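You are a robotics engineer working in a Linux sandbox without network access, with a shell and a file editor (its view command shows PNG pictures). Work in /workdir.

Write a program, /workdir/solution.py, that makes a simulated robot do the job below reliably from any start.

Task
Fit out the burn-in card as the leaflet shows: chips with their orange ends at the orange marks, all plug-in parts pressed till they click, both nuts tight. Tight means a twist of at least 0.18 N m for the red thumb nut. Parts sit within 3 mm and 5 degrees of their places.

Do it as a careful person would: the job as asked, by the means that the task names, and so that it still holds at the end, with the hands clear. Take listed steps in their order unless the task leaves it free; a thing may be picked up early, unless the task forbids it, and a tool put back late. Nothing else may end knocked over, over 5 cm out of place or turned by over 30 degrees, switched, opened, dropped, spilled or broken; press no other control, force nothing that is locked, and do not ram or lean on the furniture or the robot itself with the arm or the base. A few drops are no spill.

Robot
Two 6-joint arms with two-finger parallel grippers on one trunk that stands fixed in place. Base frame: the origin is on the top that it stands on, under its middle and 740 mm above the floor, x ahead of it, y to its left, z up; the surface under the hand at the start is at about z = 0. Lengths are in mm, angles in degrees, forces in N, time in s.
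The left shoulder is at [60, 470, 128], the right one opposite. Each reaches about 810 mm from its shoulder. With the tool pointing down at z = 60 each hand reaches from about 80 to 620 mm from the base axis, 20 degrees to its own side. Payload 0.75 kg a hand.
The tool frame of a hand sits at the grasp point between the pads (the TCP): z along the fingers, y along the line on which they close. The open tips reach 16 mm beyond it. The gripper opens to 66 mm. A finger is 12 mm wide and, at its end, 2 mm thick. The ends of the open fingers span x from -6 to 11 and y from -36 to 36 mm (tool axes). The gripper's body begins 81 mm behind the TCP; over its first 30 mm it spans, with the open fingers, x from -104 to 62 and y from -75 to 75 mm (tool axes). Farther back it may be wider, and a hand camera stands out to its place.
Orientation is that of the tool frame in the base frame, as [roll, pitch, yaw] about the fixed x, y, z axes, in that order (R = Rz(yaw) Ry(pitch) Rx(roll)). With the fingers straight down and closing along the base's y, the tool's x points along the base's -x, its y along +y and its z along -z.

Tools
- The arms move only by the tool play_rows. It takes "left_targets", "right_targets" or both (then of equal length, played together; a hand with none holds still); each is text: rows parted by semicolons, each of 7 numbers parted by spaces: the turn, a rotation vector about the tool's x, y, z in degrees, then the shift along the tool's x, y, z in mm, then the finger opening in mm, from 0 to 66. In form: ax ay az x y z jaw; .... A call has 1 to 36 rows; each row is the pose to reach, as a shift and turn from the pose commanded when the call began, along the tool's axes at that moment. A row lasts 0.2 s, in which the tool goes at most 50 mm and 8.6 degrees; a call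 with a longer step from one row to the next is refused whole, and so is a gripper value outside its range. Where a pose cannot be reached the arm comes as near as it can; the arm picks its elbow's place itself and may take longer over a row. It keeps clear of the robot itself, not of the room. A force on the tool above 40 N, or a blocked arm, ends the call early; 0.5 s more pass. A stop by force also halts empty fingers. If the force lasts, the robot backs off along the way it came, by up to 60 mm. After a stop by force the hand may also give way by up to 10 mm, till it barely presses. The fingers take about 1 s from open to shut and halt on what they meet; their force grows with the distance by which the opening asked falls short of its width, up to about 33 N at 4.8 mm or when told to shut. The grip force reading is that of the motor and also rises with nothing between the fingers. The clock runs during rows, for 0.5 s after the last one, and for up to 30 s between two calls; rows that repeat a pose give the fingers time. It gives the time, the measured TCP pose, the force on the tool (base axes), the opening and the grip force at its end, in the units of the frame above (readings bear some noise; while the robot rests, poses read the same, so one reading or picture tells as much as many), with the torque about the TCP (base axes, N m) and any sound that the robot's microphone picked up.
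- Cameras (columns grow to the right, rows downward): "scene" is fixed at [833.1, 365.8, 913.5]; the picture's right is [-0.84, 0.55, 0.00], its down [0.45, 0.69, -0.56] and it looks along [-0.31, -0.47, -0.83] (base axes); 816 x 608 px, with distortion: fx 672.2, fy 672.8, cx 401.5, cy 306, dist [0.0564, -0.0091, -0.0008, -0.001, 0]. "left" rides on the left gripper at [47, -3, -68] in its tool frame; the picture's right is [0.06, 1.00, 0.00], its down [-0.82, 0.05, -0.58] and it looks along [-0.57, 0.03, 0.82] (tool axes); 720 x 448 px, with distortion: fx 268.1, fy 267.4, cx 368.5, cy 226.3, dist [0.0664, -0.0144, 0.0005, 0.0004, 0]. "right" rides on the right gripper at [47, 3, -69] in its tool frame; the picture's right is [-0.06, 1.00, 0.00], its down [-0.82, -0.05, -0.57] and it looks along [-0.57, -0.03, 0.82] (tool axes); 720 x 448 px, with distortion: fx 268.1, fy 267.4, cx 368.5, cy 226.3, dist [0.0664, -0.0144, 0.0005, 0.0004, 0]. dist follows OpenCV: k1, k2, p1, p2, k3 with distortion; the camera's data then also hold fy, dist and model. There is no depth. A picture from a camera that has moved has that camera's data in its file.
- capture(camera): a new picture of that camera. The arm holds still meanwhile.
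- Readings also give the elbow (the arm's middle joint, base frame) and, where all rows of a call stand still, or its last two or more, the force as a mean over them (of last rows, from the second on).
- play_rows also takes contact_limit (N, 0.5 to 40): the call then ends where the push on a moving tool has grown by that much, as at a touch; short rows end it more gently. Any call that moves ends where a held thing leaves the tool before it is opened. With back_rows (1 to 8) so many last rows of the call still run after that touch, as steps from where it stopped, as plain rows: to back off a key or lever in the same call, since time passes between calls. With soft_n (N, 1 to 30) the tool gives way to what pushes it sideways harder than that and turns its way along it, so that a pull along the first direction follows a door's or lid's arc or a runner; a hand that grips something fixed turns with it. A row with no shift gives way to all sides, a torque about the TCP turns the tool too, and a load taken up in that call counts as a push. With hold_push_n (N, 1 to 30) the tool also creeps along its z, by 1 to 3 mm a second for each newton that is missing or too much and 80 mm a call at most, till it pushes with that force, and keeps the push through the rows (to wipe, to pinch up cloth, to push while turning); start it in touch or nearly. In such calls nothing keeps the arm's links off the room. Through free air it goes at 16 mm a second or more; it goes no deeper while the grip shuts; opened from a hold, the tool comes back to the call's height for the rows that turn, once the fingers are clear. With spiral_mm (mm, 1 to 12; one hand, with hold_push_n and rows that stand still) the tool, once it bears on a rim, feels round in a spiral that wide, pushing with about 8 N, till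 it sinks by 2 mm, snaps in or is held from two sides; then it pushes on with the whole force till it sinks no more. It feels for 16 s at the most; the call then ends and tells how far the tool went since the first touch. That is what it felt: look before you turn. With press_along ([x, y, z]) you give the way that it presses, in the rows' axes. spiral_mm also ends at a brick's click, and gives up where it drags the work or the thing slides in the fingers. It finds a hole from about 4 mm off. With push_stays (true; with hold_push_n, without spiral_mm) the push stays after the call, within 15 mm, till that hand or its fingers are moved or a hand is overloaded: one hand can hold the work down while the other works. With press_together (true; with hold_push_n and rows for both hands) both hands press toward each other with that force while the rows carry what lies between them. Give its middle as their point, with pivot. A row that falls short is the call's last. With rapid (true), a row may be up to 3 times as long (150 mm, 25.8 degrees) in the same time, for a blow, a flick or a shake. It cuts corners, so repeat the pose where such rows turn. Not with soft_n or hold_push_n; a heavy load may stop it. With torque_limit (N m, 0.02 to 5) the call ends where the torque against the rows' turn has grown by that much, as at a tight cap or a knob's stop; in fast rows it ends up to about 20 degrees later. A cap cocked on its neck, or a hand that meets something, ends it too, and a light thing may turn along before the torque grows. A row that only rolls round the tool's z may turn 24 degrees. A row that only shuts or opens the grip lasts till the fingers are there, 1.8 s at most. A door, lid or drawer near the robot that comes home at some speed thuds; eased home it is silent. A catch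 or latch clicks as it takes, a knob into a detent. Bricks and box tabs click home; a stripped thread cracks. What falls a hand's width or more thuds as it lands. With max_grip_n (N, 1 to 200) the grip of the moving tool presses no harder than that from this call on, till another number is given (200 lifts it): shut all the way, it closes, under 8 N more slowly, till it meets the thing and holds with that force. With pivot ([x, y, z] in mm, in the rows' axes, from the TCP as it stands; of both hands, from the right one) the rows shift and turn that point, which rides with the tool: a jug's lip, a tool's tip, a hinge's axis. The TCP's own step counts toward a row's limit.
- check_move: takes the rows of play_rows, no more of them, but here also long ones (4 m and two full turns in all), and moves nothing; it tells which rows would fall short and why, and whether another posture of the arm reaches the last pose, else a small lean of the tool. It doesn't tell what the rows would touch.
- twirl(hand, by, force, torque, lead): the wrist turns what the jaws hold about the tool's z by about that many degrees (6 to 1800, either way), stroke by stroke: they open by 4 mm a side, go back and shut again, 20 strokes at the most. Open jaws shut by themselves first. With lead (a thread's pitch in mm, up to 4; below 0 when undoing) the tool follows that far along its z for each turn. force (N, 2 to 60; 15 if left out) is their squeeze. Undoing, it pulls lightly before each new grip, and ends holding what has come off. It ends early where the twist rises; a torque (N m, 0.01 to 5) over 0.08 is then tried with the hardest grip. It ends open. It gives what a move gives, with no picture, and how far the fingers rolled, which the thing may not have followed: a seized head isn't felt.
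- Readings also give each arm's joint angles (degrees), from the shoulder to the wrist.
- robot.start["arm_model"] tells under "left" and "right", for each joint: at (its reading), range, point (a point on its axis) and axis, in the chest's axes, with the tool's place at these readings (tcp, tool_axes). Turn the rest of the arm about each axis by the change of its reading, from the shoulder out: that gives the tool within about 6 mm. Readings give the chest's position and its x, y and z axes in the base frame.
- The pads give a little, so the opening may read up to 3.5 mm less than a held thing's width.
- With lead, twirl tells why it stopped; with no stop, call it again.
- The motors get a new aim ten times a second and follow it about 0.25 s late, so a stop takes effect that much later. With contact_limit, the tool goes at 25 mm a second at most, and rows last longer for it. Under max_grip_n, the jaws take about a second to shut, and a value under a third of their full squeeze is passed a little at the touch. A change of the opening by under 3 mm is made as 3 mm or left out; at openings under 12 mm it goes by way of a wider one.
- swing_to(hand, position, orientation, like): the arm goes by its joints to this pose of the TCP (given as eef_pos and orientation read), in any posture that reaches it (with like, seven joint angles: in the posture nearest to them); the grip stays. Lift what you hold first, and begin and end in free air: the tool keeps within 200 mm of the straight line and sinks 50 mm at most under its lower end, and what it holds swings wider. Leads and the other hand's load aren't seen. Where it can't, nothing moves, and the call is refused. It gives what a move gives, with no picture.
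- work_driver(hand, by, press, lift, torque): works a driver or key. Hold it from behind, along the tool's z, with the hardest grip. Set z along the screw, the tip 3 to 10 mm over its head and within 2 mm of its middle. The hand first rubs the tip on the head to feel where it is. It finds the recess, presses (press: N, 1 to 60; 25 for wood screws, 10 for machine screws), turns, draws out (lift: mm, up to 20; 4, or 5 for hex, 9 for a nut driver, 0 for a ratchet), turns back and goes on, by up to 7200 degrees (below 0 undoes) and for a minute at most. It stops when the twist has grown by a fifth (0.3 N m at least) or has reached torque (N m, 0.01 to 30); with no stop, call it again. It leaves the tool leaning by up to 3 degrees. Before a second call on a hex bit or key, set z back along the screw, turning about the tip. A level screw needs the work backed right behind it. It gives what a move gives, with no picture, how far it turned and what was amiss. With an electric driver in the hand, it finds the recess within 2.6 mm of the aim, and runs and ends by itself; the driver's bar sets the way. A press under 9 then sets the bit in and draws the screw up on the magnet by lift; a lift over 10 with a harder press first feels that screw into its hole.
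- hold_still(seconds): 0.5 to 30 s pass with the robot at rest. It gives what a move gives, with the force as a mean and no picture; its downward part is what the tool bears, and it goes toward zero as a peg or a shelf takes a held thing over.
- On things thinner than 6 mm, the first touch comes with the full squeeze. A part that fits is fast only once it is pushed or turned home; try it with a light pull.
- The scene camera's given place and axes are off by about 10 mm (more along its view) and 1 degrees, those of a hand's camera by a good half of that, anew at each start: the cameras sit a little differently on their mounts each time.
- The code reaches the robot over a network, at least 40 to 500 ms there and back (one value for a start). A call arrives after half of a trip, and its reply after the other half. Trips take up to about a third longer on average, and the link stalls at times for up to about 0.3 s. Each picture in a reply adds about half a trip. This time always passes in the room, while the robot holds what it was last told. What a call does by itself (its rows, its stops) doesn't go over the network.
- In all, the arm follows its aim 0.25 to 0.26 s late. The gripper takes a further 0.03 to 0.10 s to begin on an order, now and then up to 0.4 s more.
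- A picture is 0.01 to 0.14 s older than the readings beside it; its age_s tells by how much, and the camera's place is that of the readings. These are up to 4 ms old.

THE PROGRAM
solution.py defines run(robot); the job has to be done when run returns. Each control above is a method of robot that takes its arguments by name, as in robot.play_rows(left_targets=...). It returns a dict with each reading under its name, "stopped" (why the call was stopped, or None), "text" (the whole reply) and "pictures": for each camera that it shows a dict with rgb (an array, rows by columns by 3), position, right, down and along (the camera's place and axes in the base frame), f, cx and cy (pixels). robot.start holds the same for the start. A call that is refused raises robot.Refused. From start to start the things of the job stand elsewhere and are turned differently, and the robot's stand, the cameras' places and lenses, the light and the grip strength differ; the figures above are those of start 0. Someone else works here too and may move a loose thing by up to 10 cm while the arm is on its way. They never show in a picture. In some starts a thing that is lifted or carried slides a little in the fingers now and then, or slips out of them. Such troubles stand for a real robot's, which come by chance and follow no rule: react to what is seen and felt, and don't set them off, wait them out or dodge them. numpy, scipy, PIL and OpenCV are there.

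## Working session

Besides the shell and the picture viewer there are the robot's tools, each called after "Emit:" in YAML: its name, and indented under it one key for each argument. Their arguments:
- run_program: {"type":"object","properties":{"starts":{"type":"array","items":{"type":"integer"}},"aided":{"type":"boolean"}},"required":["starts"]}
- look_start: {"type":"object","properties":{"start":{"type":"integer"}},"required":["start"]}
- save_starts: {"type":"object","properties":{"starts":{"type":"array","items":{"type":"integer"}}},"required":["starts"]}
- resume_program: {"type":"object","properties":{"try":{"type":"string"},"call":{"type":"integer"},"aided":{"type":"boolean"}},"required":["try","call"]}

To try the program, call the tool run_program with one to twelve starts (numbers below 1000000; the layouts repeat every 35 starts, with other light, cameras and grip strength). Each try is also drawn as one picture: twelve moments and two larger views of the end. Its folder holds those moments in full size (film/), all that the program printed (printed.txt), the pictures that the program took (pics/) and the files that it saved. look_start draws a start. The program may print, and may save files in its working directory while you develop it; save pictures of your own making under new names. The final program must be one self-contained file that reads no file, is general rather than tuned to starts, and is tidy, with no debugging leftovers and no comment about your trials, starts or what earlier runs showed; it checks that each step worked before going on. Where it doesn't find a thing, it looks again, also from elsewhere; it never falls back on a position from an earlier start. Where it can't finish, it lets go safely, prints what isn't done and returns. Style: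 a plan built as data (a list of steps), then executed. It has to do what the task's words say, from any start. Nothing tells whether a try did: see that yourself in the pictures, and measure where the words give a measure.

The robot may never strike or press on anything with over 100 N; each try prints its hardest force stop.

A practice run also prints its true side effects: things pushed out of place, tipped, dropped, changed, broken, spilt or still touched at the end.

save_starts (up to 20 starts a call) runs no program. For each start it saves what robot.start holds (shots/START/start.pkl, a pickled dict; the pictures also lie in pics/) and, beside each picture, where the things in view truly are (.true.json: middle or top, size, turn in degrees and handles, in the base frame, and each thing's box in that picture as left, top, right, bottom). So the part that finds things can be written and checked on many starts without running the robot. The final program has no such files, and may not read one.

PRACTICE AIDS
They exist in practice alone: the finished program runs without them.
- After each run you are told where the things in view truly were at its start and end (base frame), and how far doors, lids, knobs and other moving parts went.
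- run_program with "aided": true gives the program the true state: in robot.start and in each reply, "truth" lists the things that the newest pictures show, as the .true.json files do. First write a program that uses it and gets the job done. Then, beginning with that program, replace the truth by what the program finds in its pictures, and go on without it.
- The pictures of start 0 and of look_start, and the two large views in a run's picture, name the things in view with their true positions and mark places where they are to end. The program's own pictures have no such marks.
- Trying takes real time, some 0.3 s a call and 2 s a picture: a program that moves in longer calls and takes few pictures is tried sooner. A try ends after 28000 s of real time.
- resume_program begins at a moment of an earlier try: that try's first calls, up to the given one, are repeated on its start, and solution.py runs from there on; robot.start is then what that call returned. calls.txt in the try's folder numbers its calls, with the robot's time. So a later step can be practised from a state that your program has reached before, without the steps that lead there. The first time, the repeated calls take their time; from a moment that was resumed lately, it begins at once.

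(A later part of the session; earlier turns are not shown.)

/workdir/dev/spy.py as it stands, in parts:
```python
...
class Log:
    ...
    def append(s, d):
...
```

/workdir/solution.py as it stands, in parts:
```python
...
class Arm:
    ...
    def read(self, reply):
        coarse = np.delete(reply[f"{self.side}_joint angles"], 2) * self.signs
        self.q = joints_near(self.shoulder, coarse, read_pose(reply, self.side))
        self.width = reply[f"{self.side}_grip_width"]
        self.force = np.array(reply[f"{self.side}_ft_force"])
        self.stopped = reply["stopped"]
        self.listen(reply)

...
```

View /tmp/chk/end0.png

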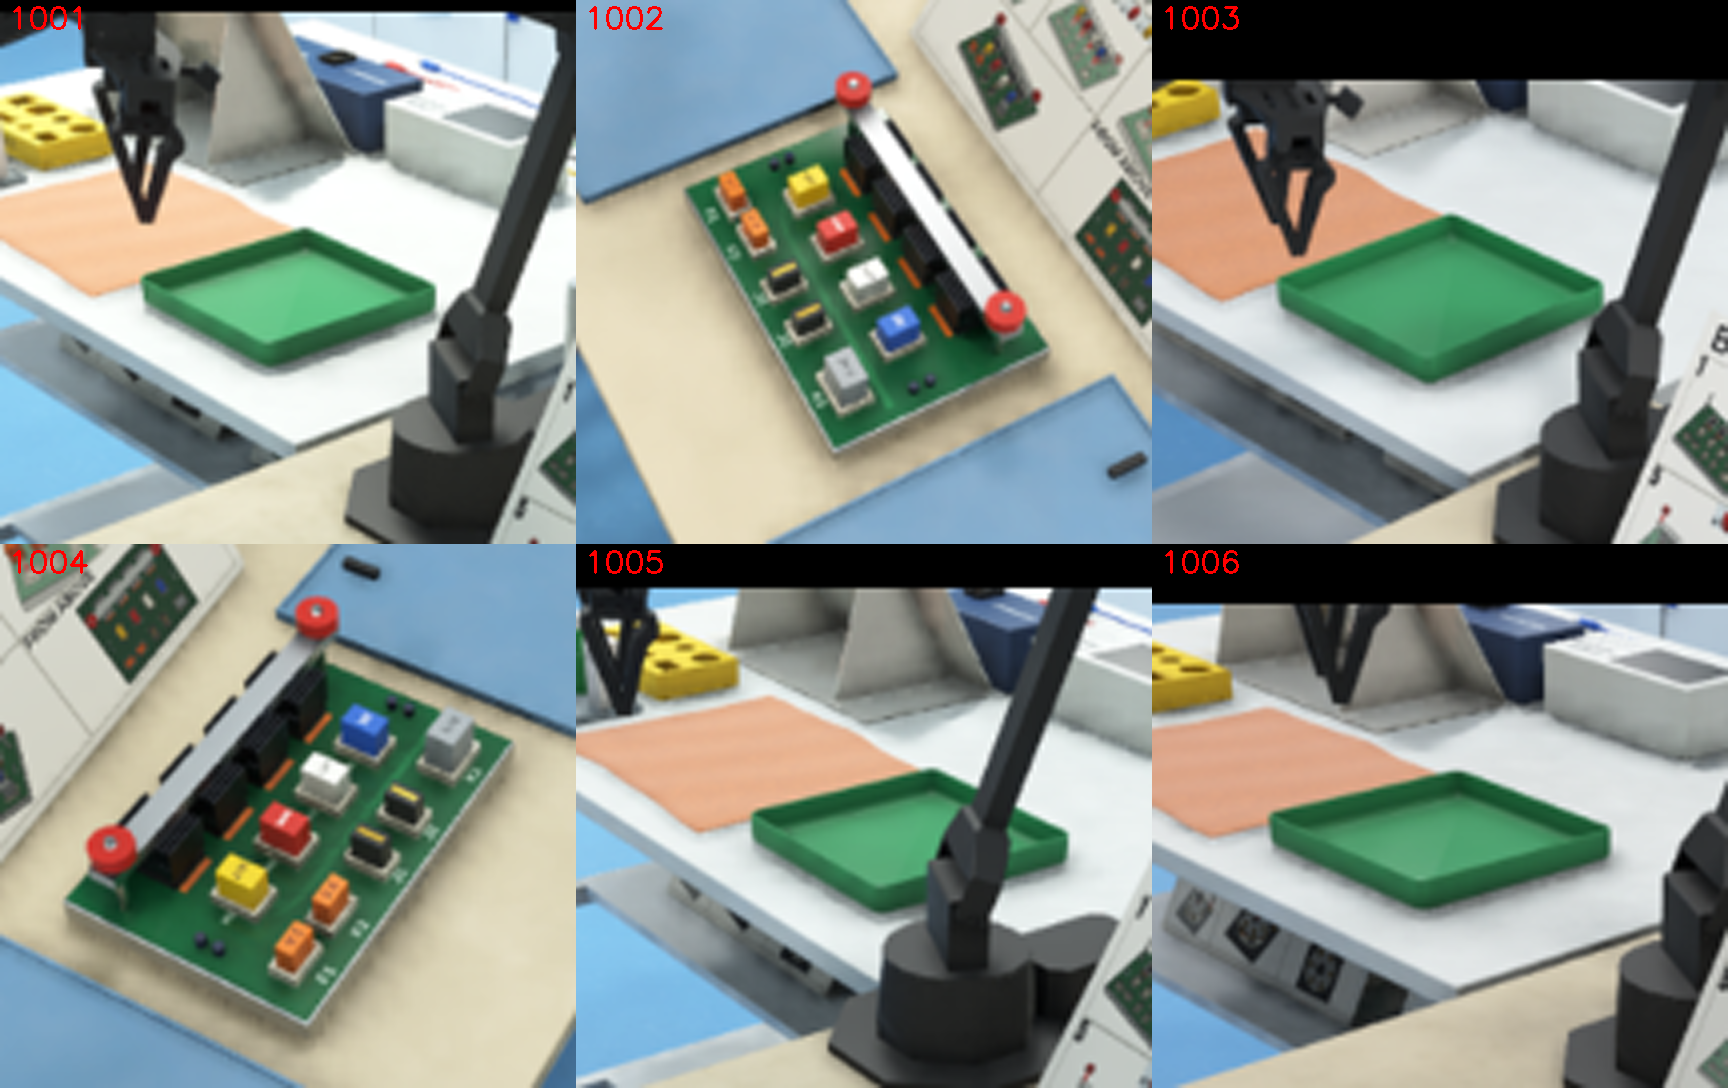

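View /tmp/chk/end1.png

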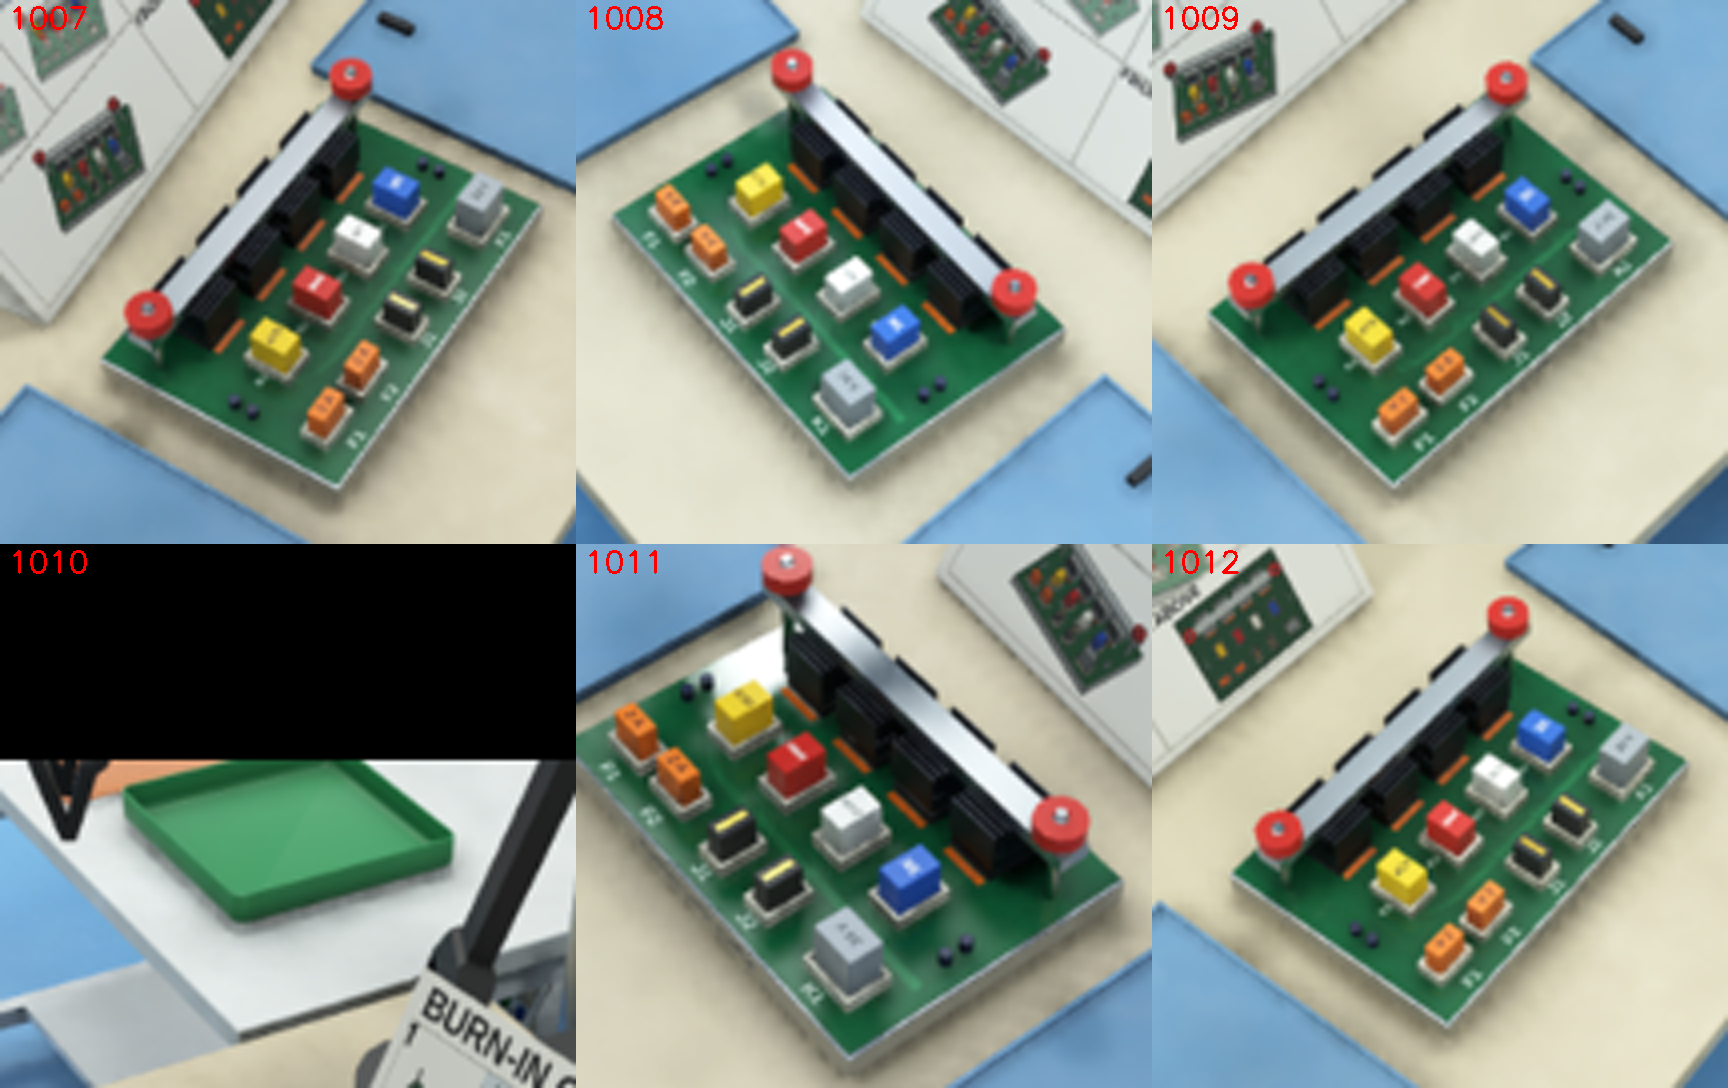

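```bash
cd /workdir; cat > /tmp/chk/m2.py <<'E'
import cv2, glob, numpy as np
tiles=[]
for s in (1001,1003,1005,1006,1010):
    f=sorted(glob.glob(f'runs/034_start{s}/film/*.png'))[-1]
    im=cv2.imread(f)
    hsv=cv2.cvtColor(im,cv2.COLOR_BGR2HSV)
    m=((hsv[...,0]>55)&(hsv[...,0]<90)&(hsv[...,1]>100)&(hsv[...,2]>40)).astype(np.uint8)
    m[:130]=0
    m=cv2.morphologyEx(m,cv2.MORPH_CLOSE,np.ones((7,7),np.uint8))
    n,l,st,c=cv2.connectedComponentsWithStats(m)
    k=1+np.argmax(st[1:,4]); x,y,w,h=st[k,:4]
    cx,cy=x+w//2,y+h//2-6
    pad=cv2.copyMakeBorder(im,100,100,100,100,cv2.BORDER_CONSTANT)
    t=pad[cy+100-68:cy+100+68,cx+100-72:cx+100+72]
    t=cv2.resize(t,None,fx=4,fy=4,interpolation=cv2.INTER_CUBIC)
    cv2.putText(t,str(s),(8,28),cv2.FONT_HERSHEY_SIMPLEX,1,(0,0,255),2)
    tiles.append(t)
tiles.append(np.zeros_like(tiles[0]))
cv2.imwrite('/tmp/chk/end2.png',np.vstack([np.hstack(tiles[:3]),np.hstack(tiles[3:])]))
E
python3 /tmp/chk/m2.py; for s in 1001 1002 1005; do ls runs/034_start$s/pics/*scene.png | sed 's/.*\///' | sort -n | tr '\n' ' '; echo; ls runs/034_start$s/pics/*.png | wc -l; done; grep -n "def check_chips\|def plan\|^def run\|PLAN\|Step(" solution.py | head -30; head -5 runs/034_start1001/calls.txt; cat runs/034_start1001/pics/$(ls runs/034_start1001/pics | grep json | sort -n | sed -n 5p)
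```

```text
000_scene.png 006_scene.png 
269
000_scene.png 006_scene.png 100_scene.png 
269
000_scene.png 006_scene.png 122_scene.png 
282
1533:def plan_move(arms, space, part, goals, places, care):
1578:def plan_prying(arms, space, part):
1641:                 for step in PLAN if step.kind is kind and step.name not in self.done for yaw in (0, 180)]
2585:def run_down(bench, step):
2647:    return Step(name, plug_in, kind, seat_of(kind, SOCKETS[name], foot, yaw), SOCKETS[name][4] - foot)
2652:    return Step(name, lay_on, kind, seat_of(kind, place, foot, yaw), rim - foot, drop, after)
2680:PLAN = [
2681:    Step("find the card", find_bearings),
2682:    Step("calibrate left arm", calibrate),
2683:    Step("calibrate right arm", calibrate),
2684:    Step("find the parts", find_all),
2687:    Step("check the heat sinks", check_sinks),
2690:    *[Step(f"run the nut at {name} down", run_down, after=name) for name in ("S1", "S2")],
2691:    *[Step(f"{verb} the nut at {name}", tighten, seat=seat_of(NUT, STUDS[name], 48.4), after=name)
2693:    *[step for fitting in TALL_PLUG_INS for step in (fitting, Step(f"check {fitting.name}", set_upright, after=fitting.name))],
2694:    *[Step(f"recheck {fitting.name}", set_upright, after=fitting.name) for fitting in TALL_PLUG_INS],
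2734:def run(robot):
2736:    while (undone := [step for step in PLAN if step.name not in bench.done]) and mishaps[undone[0]] < TRIES:
1 1.1 s swing_to
2 5.0 s play_rows
3 6.2 s swing_to
4 8.7 s play_rows
5 9.1 s capture
{"position": [403.0, 21.5, 309.8], "right": [-0.4848, 0.7277, -0.4852], "down": [0.7302, 0.6422, 0.2335], "along": [0.4815, -0.241, -0.8426], "f": 268.1, "cx": 368.5, "cy": 226.3, "fy": 267.4, "dist": [0.0664, -0.0144, 0.0005, 0.0004, 0], "model": "radial", "age_s": 0.074}
```

View /tmp/chk/end2.png

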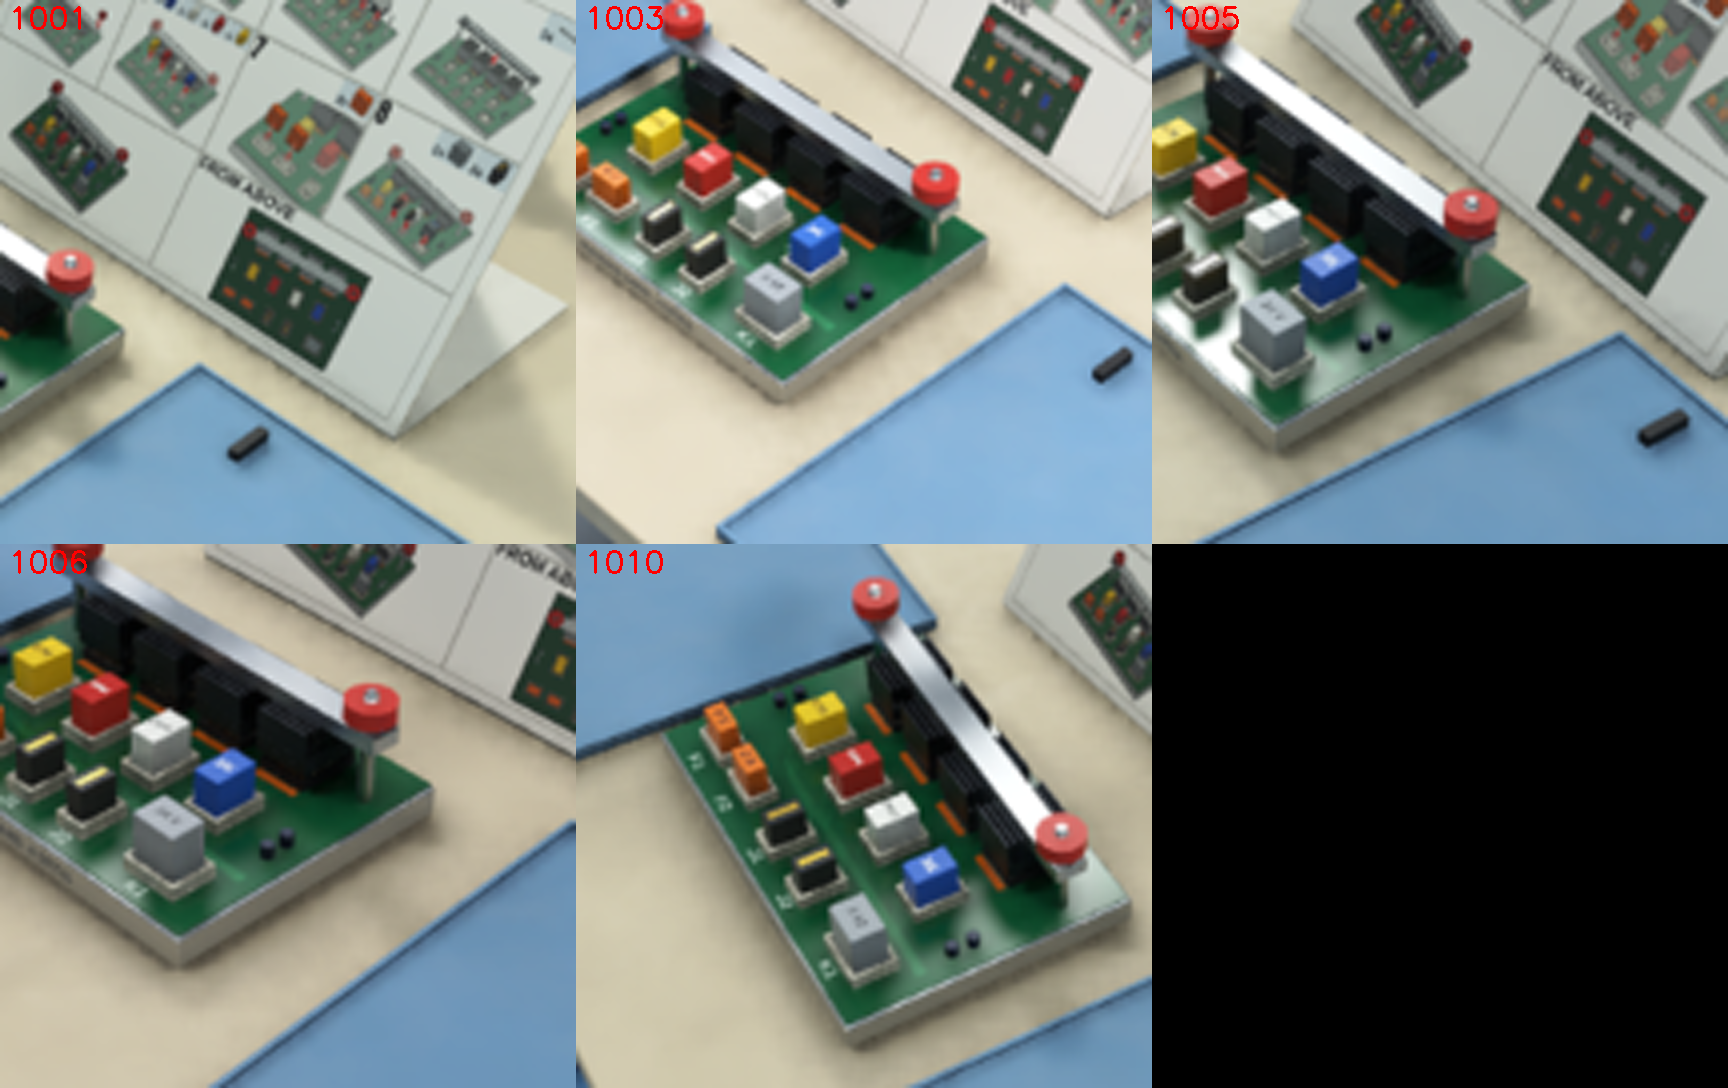

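```bash
cd /workdir; cat > /tmp/chk/m3.py <<'E'
import cv2, glob, numpy as np
tiles=[]
for s in (1001,1003,1005,1006):
    f=sorted(glob.glob(f'runs/034_start{s}/film/*.png'))[-1]
    im=cv2.imread(f)[130:340,170:450]
    t=cv2.resize(im,None,fx=3,fy=3,interpolation=cv2.INTER_CUBIC)
    cv2.putText(t,str(s),(8,28),cv2.FONT_HERSHEY_SIMPLEX,1,(0,0,255),2)
    tiles.append(t)
cv2.imwrite('/tmp/chk/end3.png',np.vstack([np.hstack(tiles[:2]),np.hstack(tiles[2:])]))
E
python3 /tmp/chk/m3.py; sed -n 2640,2749p solution.py; for s in $(seq 1001 1012); do ls runs/034_start$s/film | tr '\n' ' '; echo; done
```

```text
def seat_of(kind, place, foot, yaw=0):
    return shift(*place[:2], BOARD_Z + foot - kind.foot) @ turn(2, yaw)


def plugging(name, kind, foot=1.4, yaw=0):
    return Step(name, plug_in, kind, seat_of(kind, SOCKETS[name], foot, yaw), SOCKETS[name][4] - foot)


def laying(name, kind, place, foot, rim, drop, yaw=0, after=None):
    """The heights of the part's foot and of the rim count from the board."""
    return Step(name, lay_on, kind, seat_of(kind, place, foot, yaw), rim - foot, drop, after)


def find_bearings(bench, _):
    bench.clear_view()
    bench.take_bearings()


def calibrate(bench, step):
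    bench.calibrate(step.name.split()[1])


def find_all(bench, _):
    recognise(bench, survey(bench))
    search(bench)


TALL_PLUG_INS = [
    plugging("R1", YELLOW_LOAD),
    plugging("R2", RED_LOAD),
    plugging("R3", WHITE_LOAD),
    plugging("R4", BLUE_LOAD),
    plugging("F1", FUSE, yaw=90),
    plugging("F2", FUSE, yaw=90),
    plugging("K1", RELAY, yaw=90),
    plugging("J1", PLUG),
    plugging("J2", PLUG),
]
PLAN = [
    Step("find the card", find_bearings),
    Step("calibrate left arm", calibrate),
    Step("calibrate right arm", calibrate),
    Step("find the parts", find_all),
    *[plugging(name, CHIP, foot=.7) for name in ("U1", "U2", "U3", "U4")],
    *[laying(f"the top of {name}", SINK, SOCKETS[name], 10.4, 15.5, drop=1) for name in ("U1", "U2", "U3", "U4")],
    Step("check the heat sinks", check_sinks),
    laying("the studs", BAR, np.mean(list(STUDS.values()), 0), 38.4, STUD_TOP - BOARD_Z, drop=11, yaw=90, after="check the heat sinks"),
    *[laying(name, NUT, place, 55.4, STUD_TOP - BOARD_Z, drop=2.5) for name, place in STUDS.items()],
    *[Step(f"run the nut at {name} down", run_down, after=name) for name in ("S1", "S2")],
    *[Step(f"{verb} the nut at {name}", tighten, seat=seat_of(NUT, STUDS[name], 48.4), after=name)
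      for verb in ("tighten", "retighten") for name in ("S2", "S1")],
    *[step for fitting in TALL_PLUG_INS for step in (fitting, Step(f"check {fitting.name}", set_upright, after=fitting.name))],
    *[Step(f"recheck {fitting.name}", set_upright, after=fitting.name) for fitting in TALL_PLUG_INS],
]


def free_hands(bench):
    """Gets the hands empty and into free air."""
    arm = max(bench.arms.values(), key=lambda arm: (bool(arm.part), arm is bench.active))
    if arm.part:
        arm.relax()
        arm.grip(0)
        if arm.width < arm.held_width - 5:
            bench.lost.append((arm.tool @ arm.hold)[:3, 3])
            arm.part = None
    elif 10 < arm.width < OPEN - 5 and arm.jaw < arm.width - 3:
        arm.grip(arm.width + GAPE)
    if carry(arm.tool, TIP)[2] < STUD_TOP + 20:
        arm.rise(HOVER, 8)
    if bench.card_lost:
        bench.find_card_again()
    if arm.part:
        put_aside(bench, bench.use(arm.side))


def recover(bench):
    """Makes ready for another try."""
    if "find the card" in bench.done:
        free_hands(bench)
    if "find the parts" in bench.done:
        search(bench)


def withdraw(bench):
    """Sets down whatever is held, and parks both hands."""
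    for _ in range(TRIES * ("find the card" in bench.done)):
            free_hands(bench)
            bench.use(None)
            return


def run(robot):
    bench, mishaps, troubled = Bench(robot), collections.Counter(), False
    while (undone := [step for step in PLAN if step.name not in bench.done]) and mishaps[undone[0]] < TRIES:
        step = undone[0]
        try:
            if troubled:
                recover(bench)
            troubled = False
            step.action(bench, step)
            bench.note_done(step.name)
        except Exception as mishap:  # whatever it is, the hands have to be freed
            print(f"{step}: {mishap}")
            bench.note_mishap()
            mishaps[step], troubled = mishaps[step] + 1, True
    withdraw(bench)
    print("Not done: " + "; ".join(map(str, undone)) if undone else "The card is fitted out.")
00_0s.png 01_92s.png 02_177s.png 03_343s.png 04_656s.png 05_1005s.png 06_1238s.png 07_1689s.png 08_2307s.png 09_2988s.png 10_3318s.png 11_3853s.png 
00_0s.png 01_78s.png 02_162s.png 03_306s.png 04_470s.png 05_797s.png 06_982s.png 07_1346s.png 08_1661s.png 09_2265s.png 10_2644s.png 11_3055s.png 
00_0s.png 01_84s.png 02_147s.png 03_334s.png 04_508s.png 05_865s.png 06_1064s.png 07_1461s.png 08_1796s.png 09_2451s.png 10_2862s.png 11_3247s.png 
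00_0s.png 01_86s.png 02_177s.png 03_354s.png 04_675s.png 05_1033s.png 06_1272s.png 07_1735s.png 08_2366s.png 09_3072s.png 10_3405s.png 11_3852s.png 
00_0s.png 01_73s.png 02_138s.png 03_313s.png 04_603s.png 05_932s.png 06_1149s.png 07_1573s.png 08_2147s.png 09_2783s.png 10_3085s.png 11_3466s.png 
00_0s.png 01_78s.png 02_137s.png 03_309s.png 04_588s.png 05_806s.png 06_1111s.png 07_1369s.png 08_1870s.png 09_2555s.png 10_2833s.png 11_3180s.png 
00_0s.png 01_89s.png 02_183s.png 03_364s.png 04_567s.png 05_969s.png 06_1195s.png 07_1635s.png 08_2010s.png 09_2754s.png 10_3214s.png 11_3621s.png 
00_0s.png 01_54s.png 02_181s.png 03_286s.png 04_438s.png 05_828s.png 06_1020s.png 07_1396s.png 08_1718s.png 09_2117s.png 10_2899s.png 11_3093s.png 
00_0s.png 01_51s.png 02_160s.png 03_240s.png 04_467s.png 05_713s.png 06_982s.png 07_1209s.png 08_1661s.png 09_2041s.png 10_2641s.png 11_2901s.png 
00_0s.png 01_77s.png 02_159s.png 03_314s.png 04_486s.png 05_823s.png 06_1013s.png 07_1390s.png 08_1711s.png 09_2353s.png 10_2758s.png 11_3134s.png 
00_0s.png 01_85s.png 02_179s.png 03_351s.png 04_671s.png 05_919s.png 06_1257s.png 07_1551s.png 08_2117s.png 09_2895s.png 10_3209s.png 11_3586s.png 
00_0s.png 01_83s.png 02_228s.png 03_435s.png 04_825s.png 05_1134s.png 06_1396s.png 07_1908s.png 08_2600s.png 09_3198s.png 10_3739s.png 11_4152s.png 
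```

View /tmp/chk/end3.png

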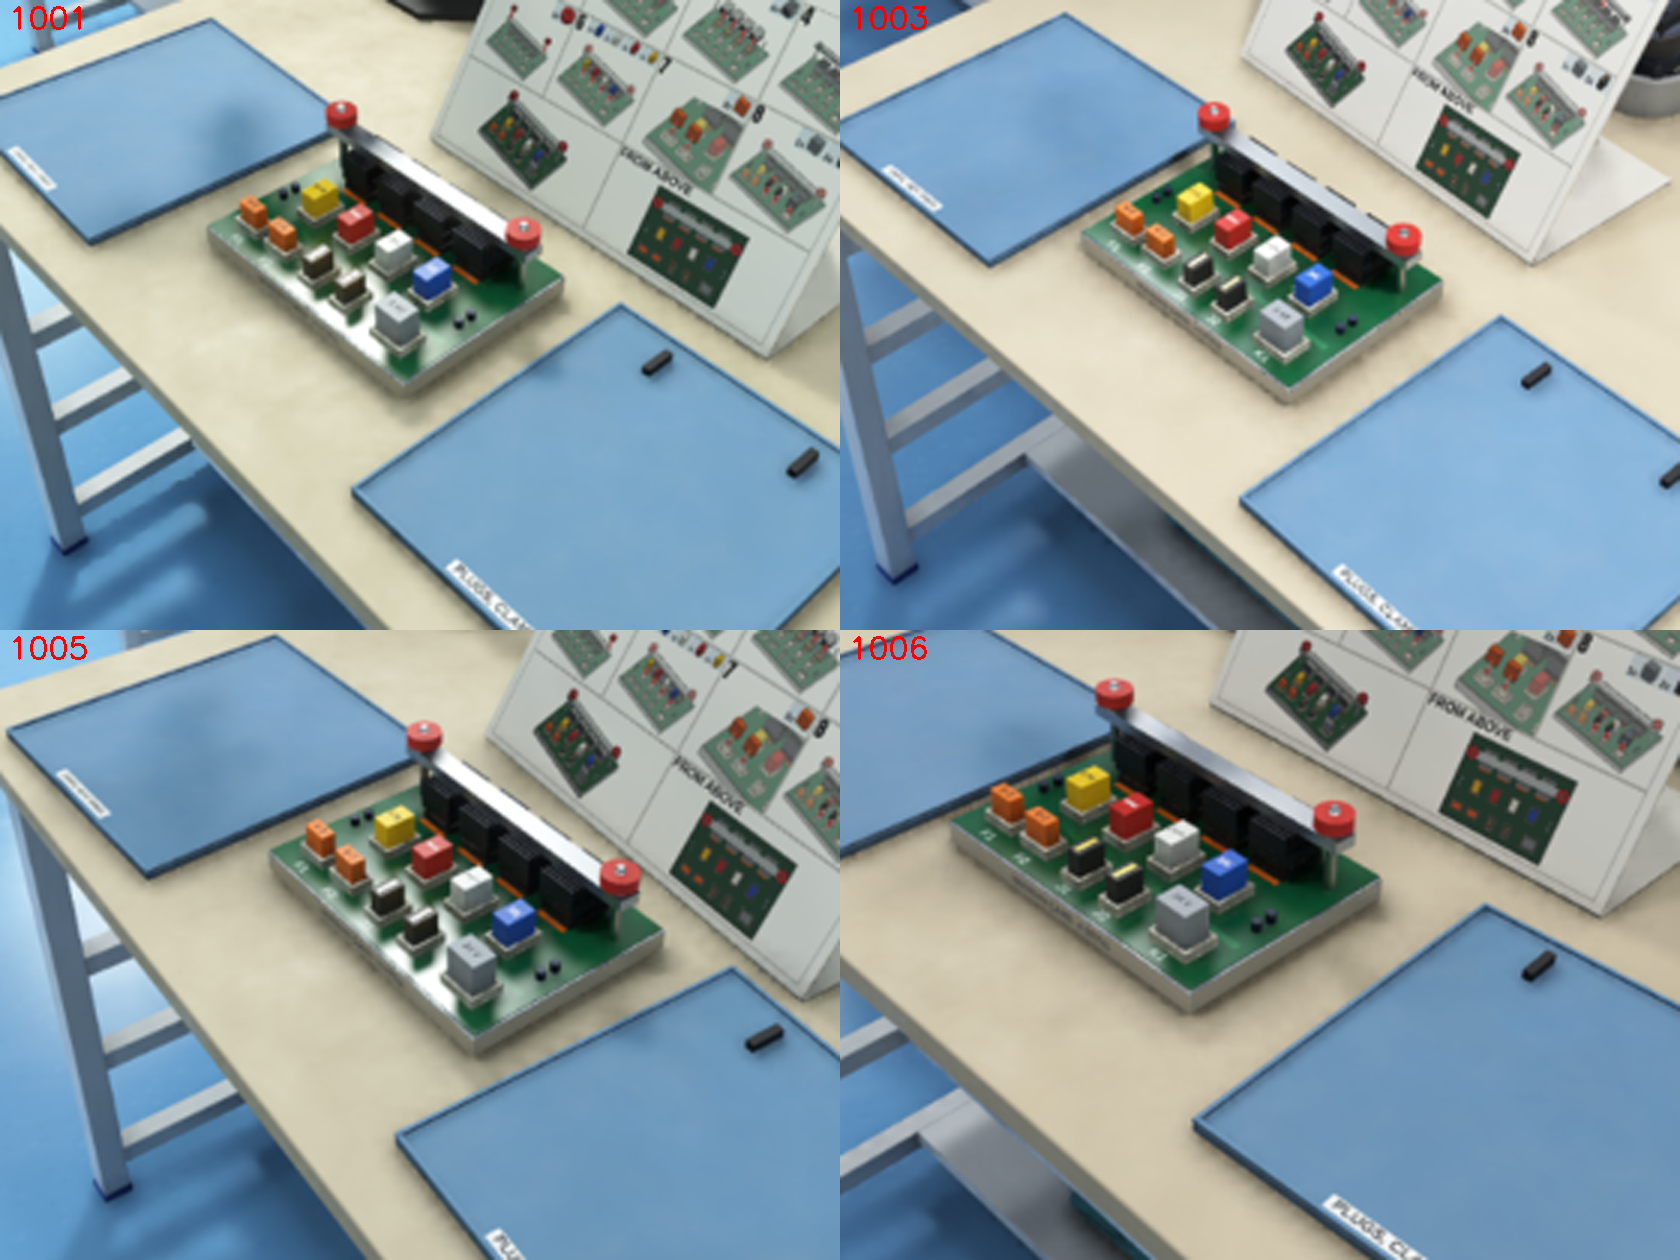

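```bash
cd /workdir; cat > /tmp/chk/m4.py <<'E'
import cv2, glob, numpy as np, os, json
for s in (1001,1002):
    fs=sorted(glob.glob(f'runs/034_start{s}/pics/*.png'), key=lambda f:int(os.path.basename(f).split('_')[0]))
    fs=[f for f in fs if 'scene' not in f][30:102]
    tiles=[]
    for f in fs:
        t=cv2.resize(cv2.imread(f),(200,124),interpolation=cv2.INTER_AREA)
        cv2.putText(t,os.path.basename(f)[:-4],(2,12),cv2.FONT_HERSHEY_SIMPLEX,.45,(0,0,255),1)
        tiles.append(t)
    cv2.imwrite(f'/tmp/chk/sheet{s}.png',np.vstack([np.hstack(tiles[i:i+8]) for i in range(0,72,8)]))
E
python3 /tmp/chk/m4.py
```

```text
(no output)
```

View /tmp/chk/sheet1002.png

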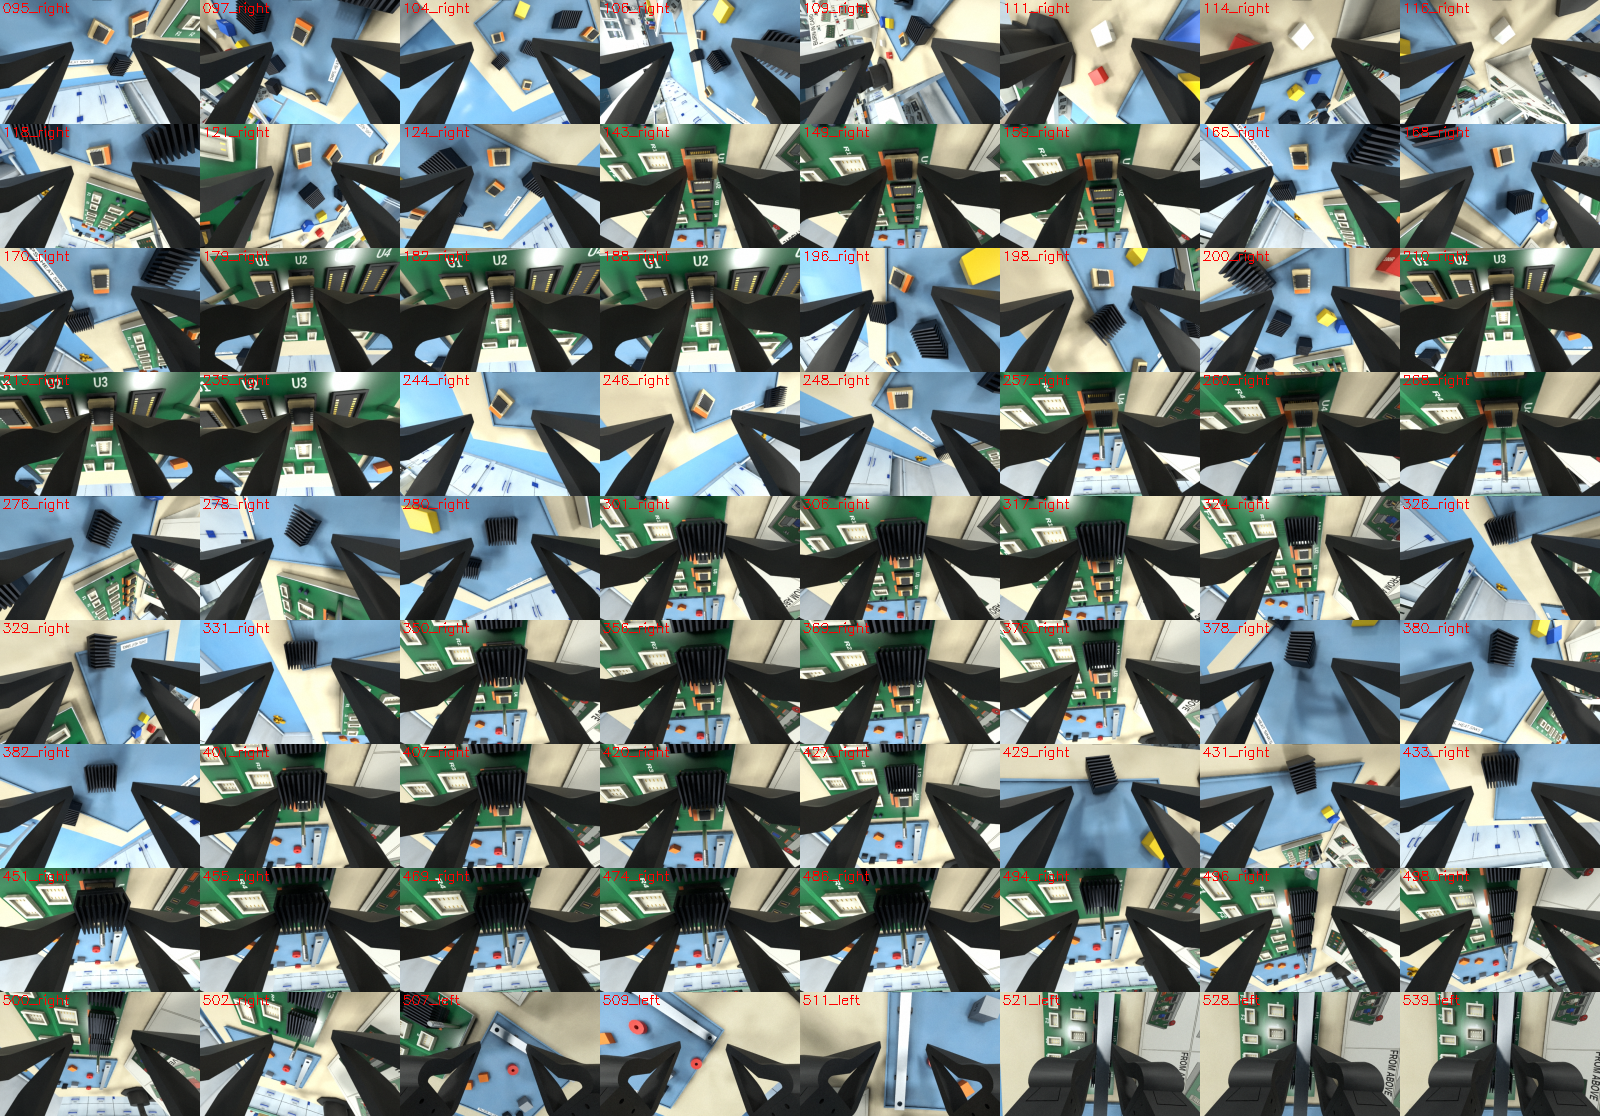

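```bash
cd /workdir; cat > /tmp/chk/m5.py <<'E'
import cv2, glob, numpy as np, os, json
rows=[]
for s in range(1001,1013):
    fs=sorted(glob.glob(f'runs/034_start{s}/pics/*.png'), key=lambda f:int(os.path.basename(f).split('_')[0]))
    fs=[f for f in fs if 'scene' not in f][20:110]
    on=[]
    for f in fs:
        im=cv2.imread(f); hsv=cv2.cvtColor(im[:200,200:540],cv2.COLOR_BGR2HSV)
        g=((hsv[...,0]>50)&(hsv[...,0]<92)&(hsv[...,1]>70)&(hsv[...,2]>25)).mean()
        z=json.load(open(f[:-4]+'.json'))['position'][2]
        on.append(g>.13 and z<135)
    ends=[i for i in range(1,len(fs)-1) if on[i] and on[i-1] and not on[i+1]][:4]
    t=[]
    for i in ends:
        c=cv2.imread(fs[i])[40:280,240:500].copy()
        c=np.clip((c/255.)**.75*255,0,255).astype(np.uint8)
        c=cv2.resize(c,(208,192),interpolation=cv2.INTER_AREA)
        cv2.putText(c,f'{s} {os.path.basename(fs[i])[:-4]}',(2,12),cv2.FONT_HERSHEY_SIMPLEX,.45,(0,255,255),1)
        t.append(c)
    while len(t)<4: t.append(np.zeros((192,208,3),np.uint8))
    rows.append(np.hstack(t+[np.full((192,12,3),255,np.uint8)]))
cv2.imwrite('/tmp/chk/chips.png',np.vstack([np.hstack(rows[i:i+2]) for i in range(0,12,2)]))
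E
python3 /tmp/chk/m5.py
```

```text
(no output)
```

View /tmp/chk/chips.png

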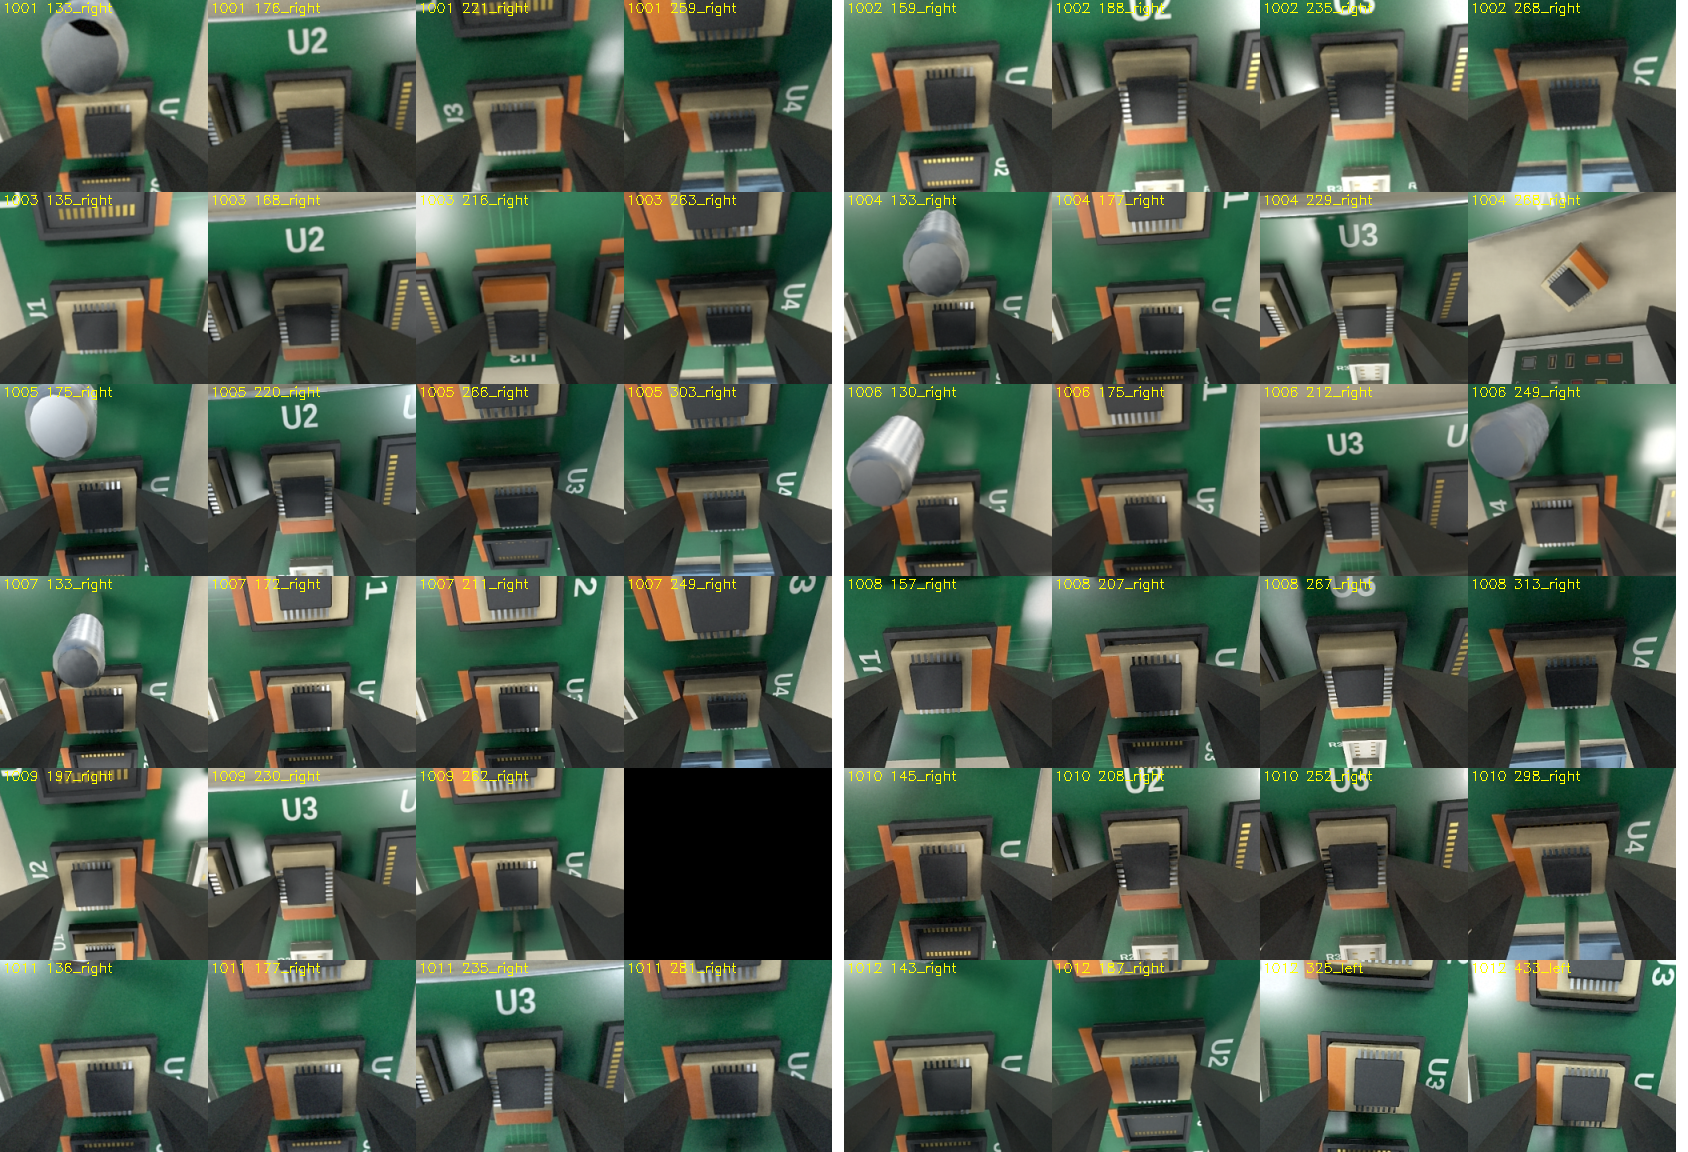

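```bash
cd /workdir; cat > /tmp/chk/m6.py <<'E'
import cv2, glob, numpy as np, os
fs=sorted(glob.glob('runs/034_start1004/pics/*.png'), key=lambda f:int(os.path.basename(f).split('_')[0]))
fs=[f for f in fs if 268<int(os.path.basename(f).split('_')[0])][:9]
t=[]
for f in fs:
    c=cv2.resize(cv2.imread(f),(450,280),interpolation=cv2.INTER_AREA)
    cv2.putText(c,os.path.basename(f)[:-4],(2,14),cv2.FONT_HERSHEY_SIMPLEX,.5,(0,255,255),1); t.append(c)
cv2.imwrite('/tmp/chk/u4.png',np.vstack([np.hstack(t[i:i+3]) for i in (0,3,6)]))
E
python3 /tmp/chk/m6.py; cmp solution.py runs/034_start1012/solution.py && echo "same file as in the last tries"; grep -nE "open\(|imread|imwrite|pickle|truth|np\.load|LOG|import os|import sys" solution.py; grep -n "print(" solution.py; python3 -c "import ast;ast.parse(open('solution.py').read());print('parses')"
```

```text
same file as in the last tries
2745:            print(f"{step}: {mishap}")
2749:    print("Not done: " + "; ".join(map(str, undone)) if undone else "The card is fitted out.")
parses
```

View /tmp/chk/u4.png

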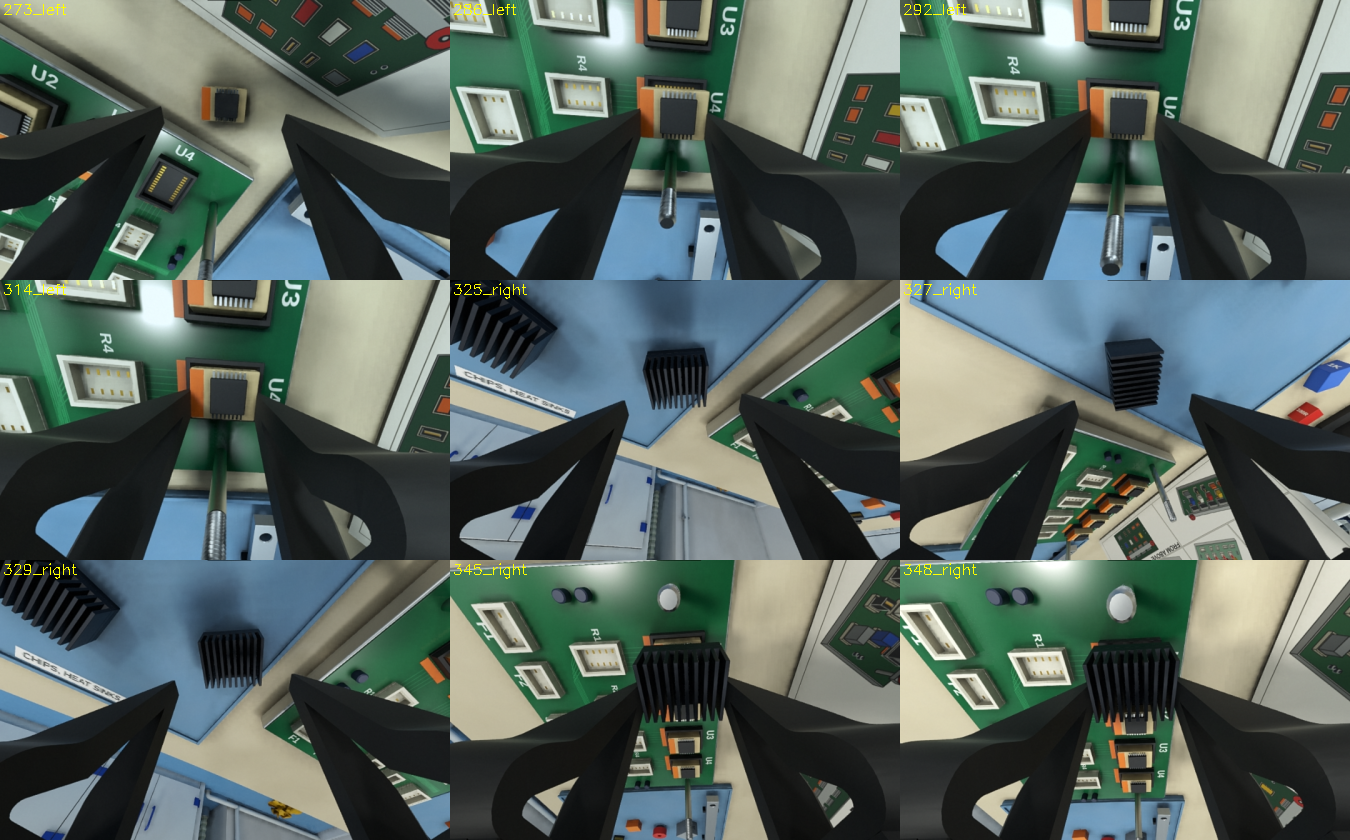

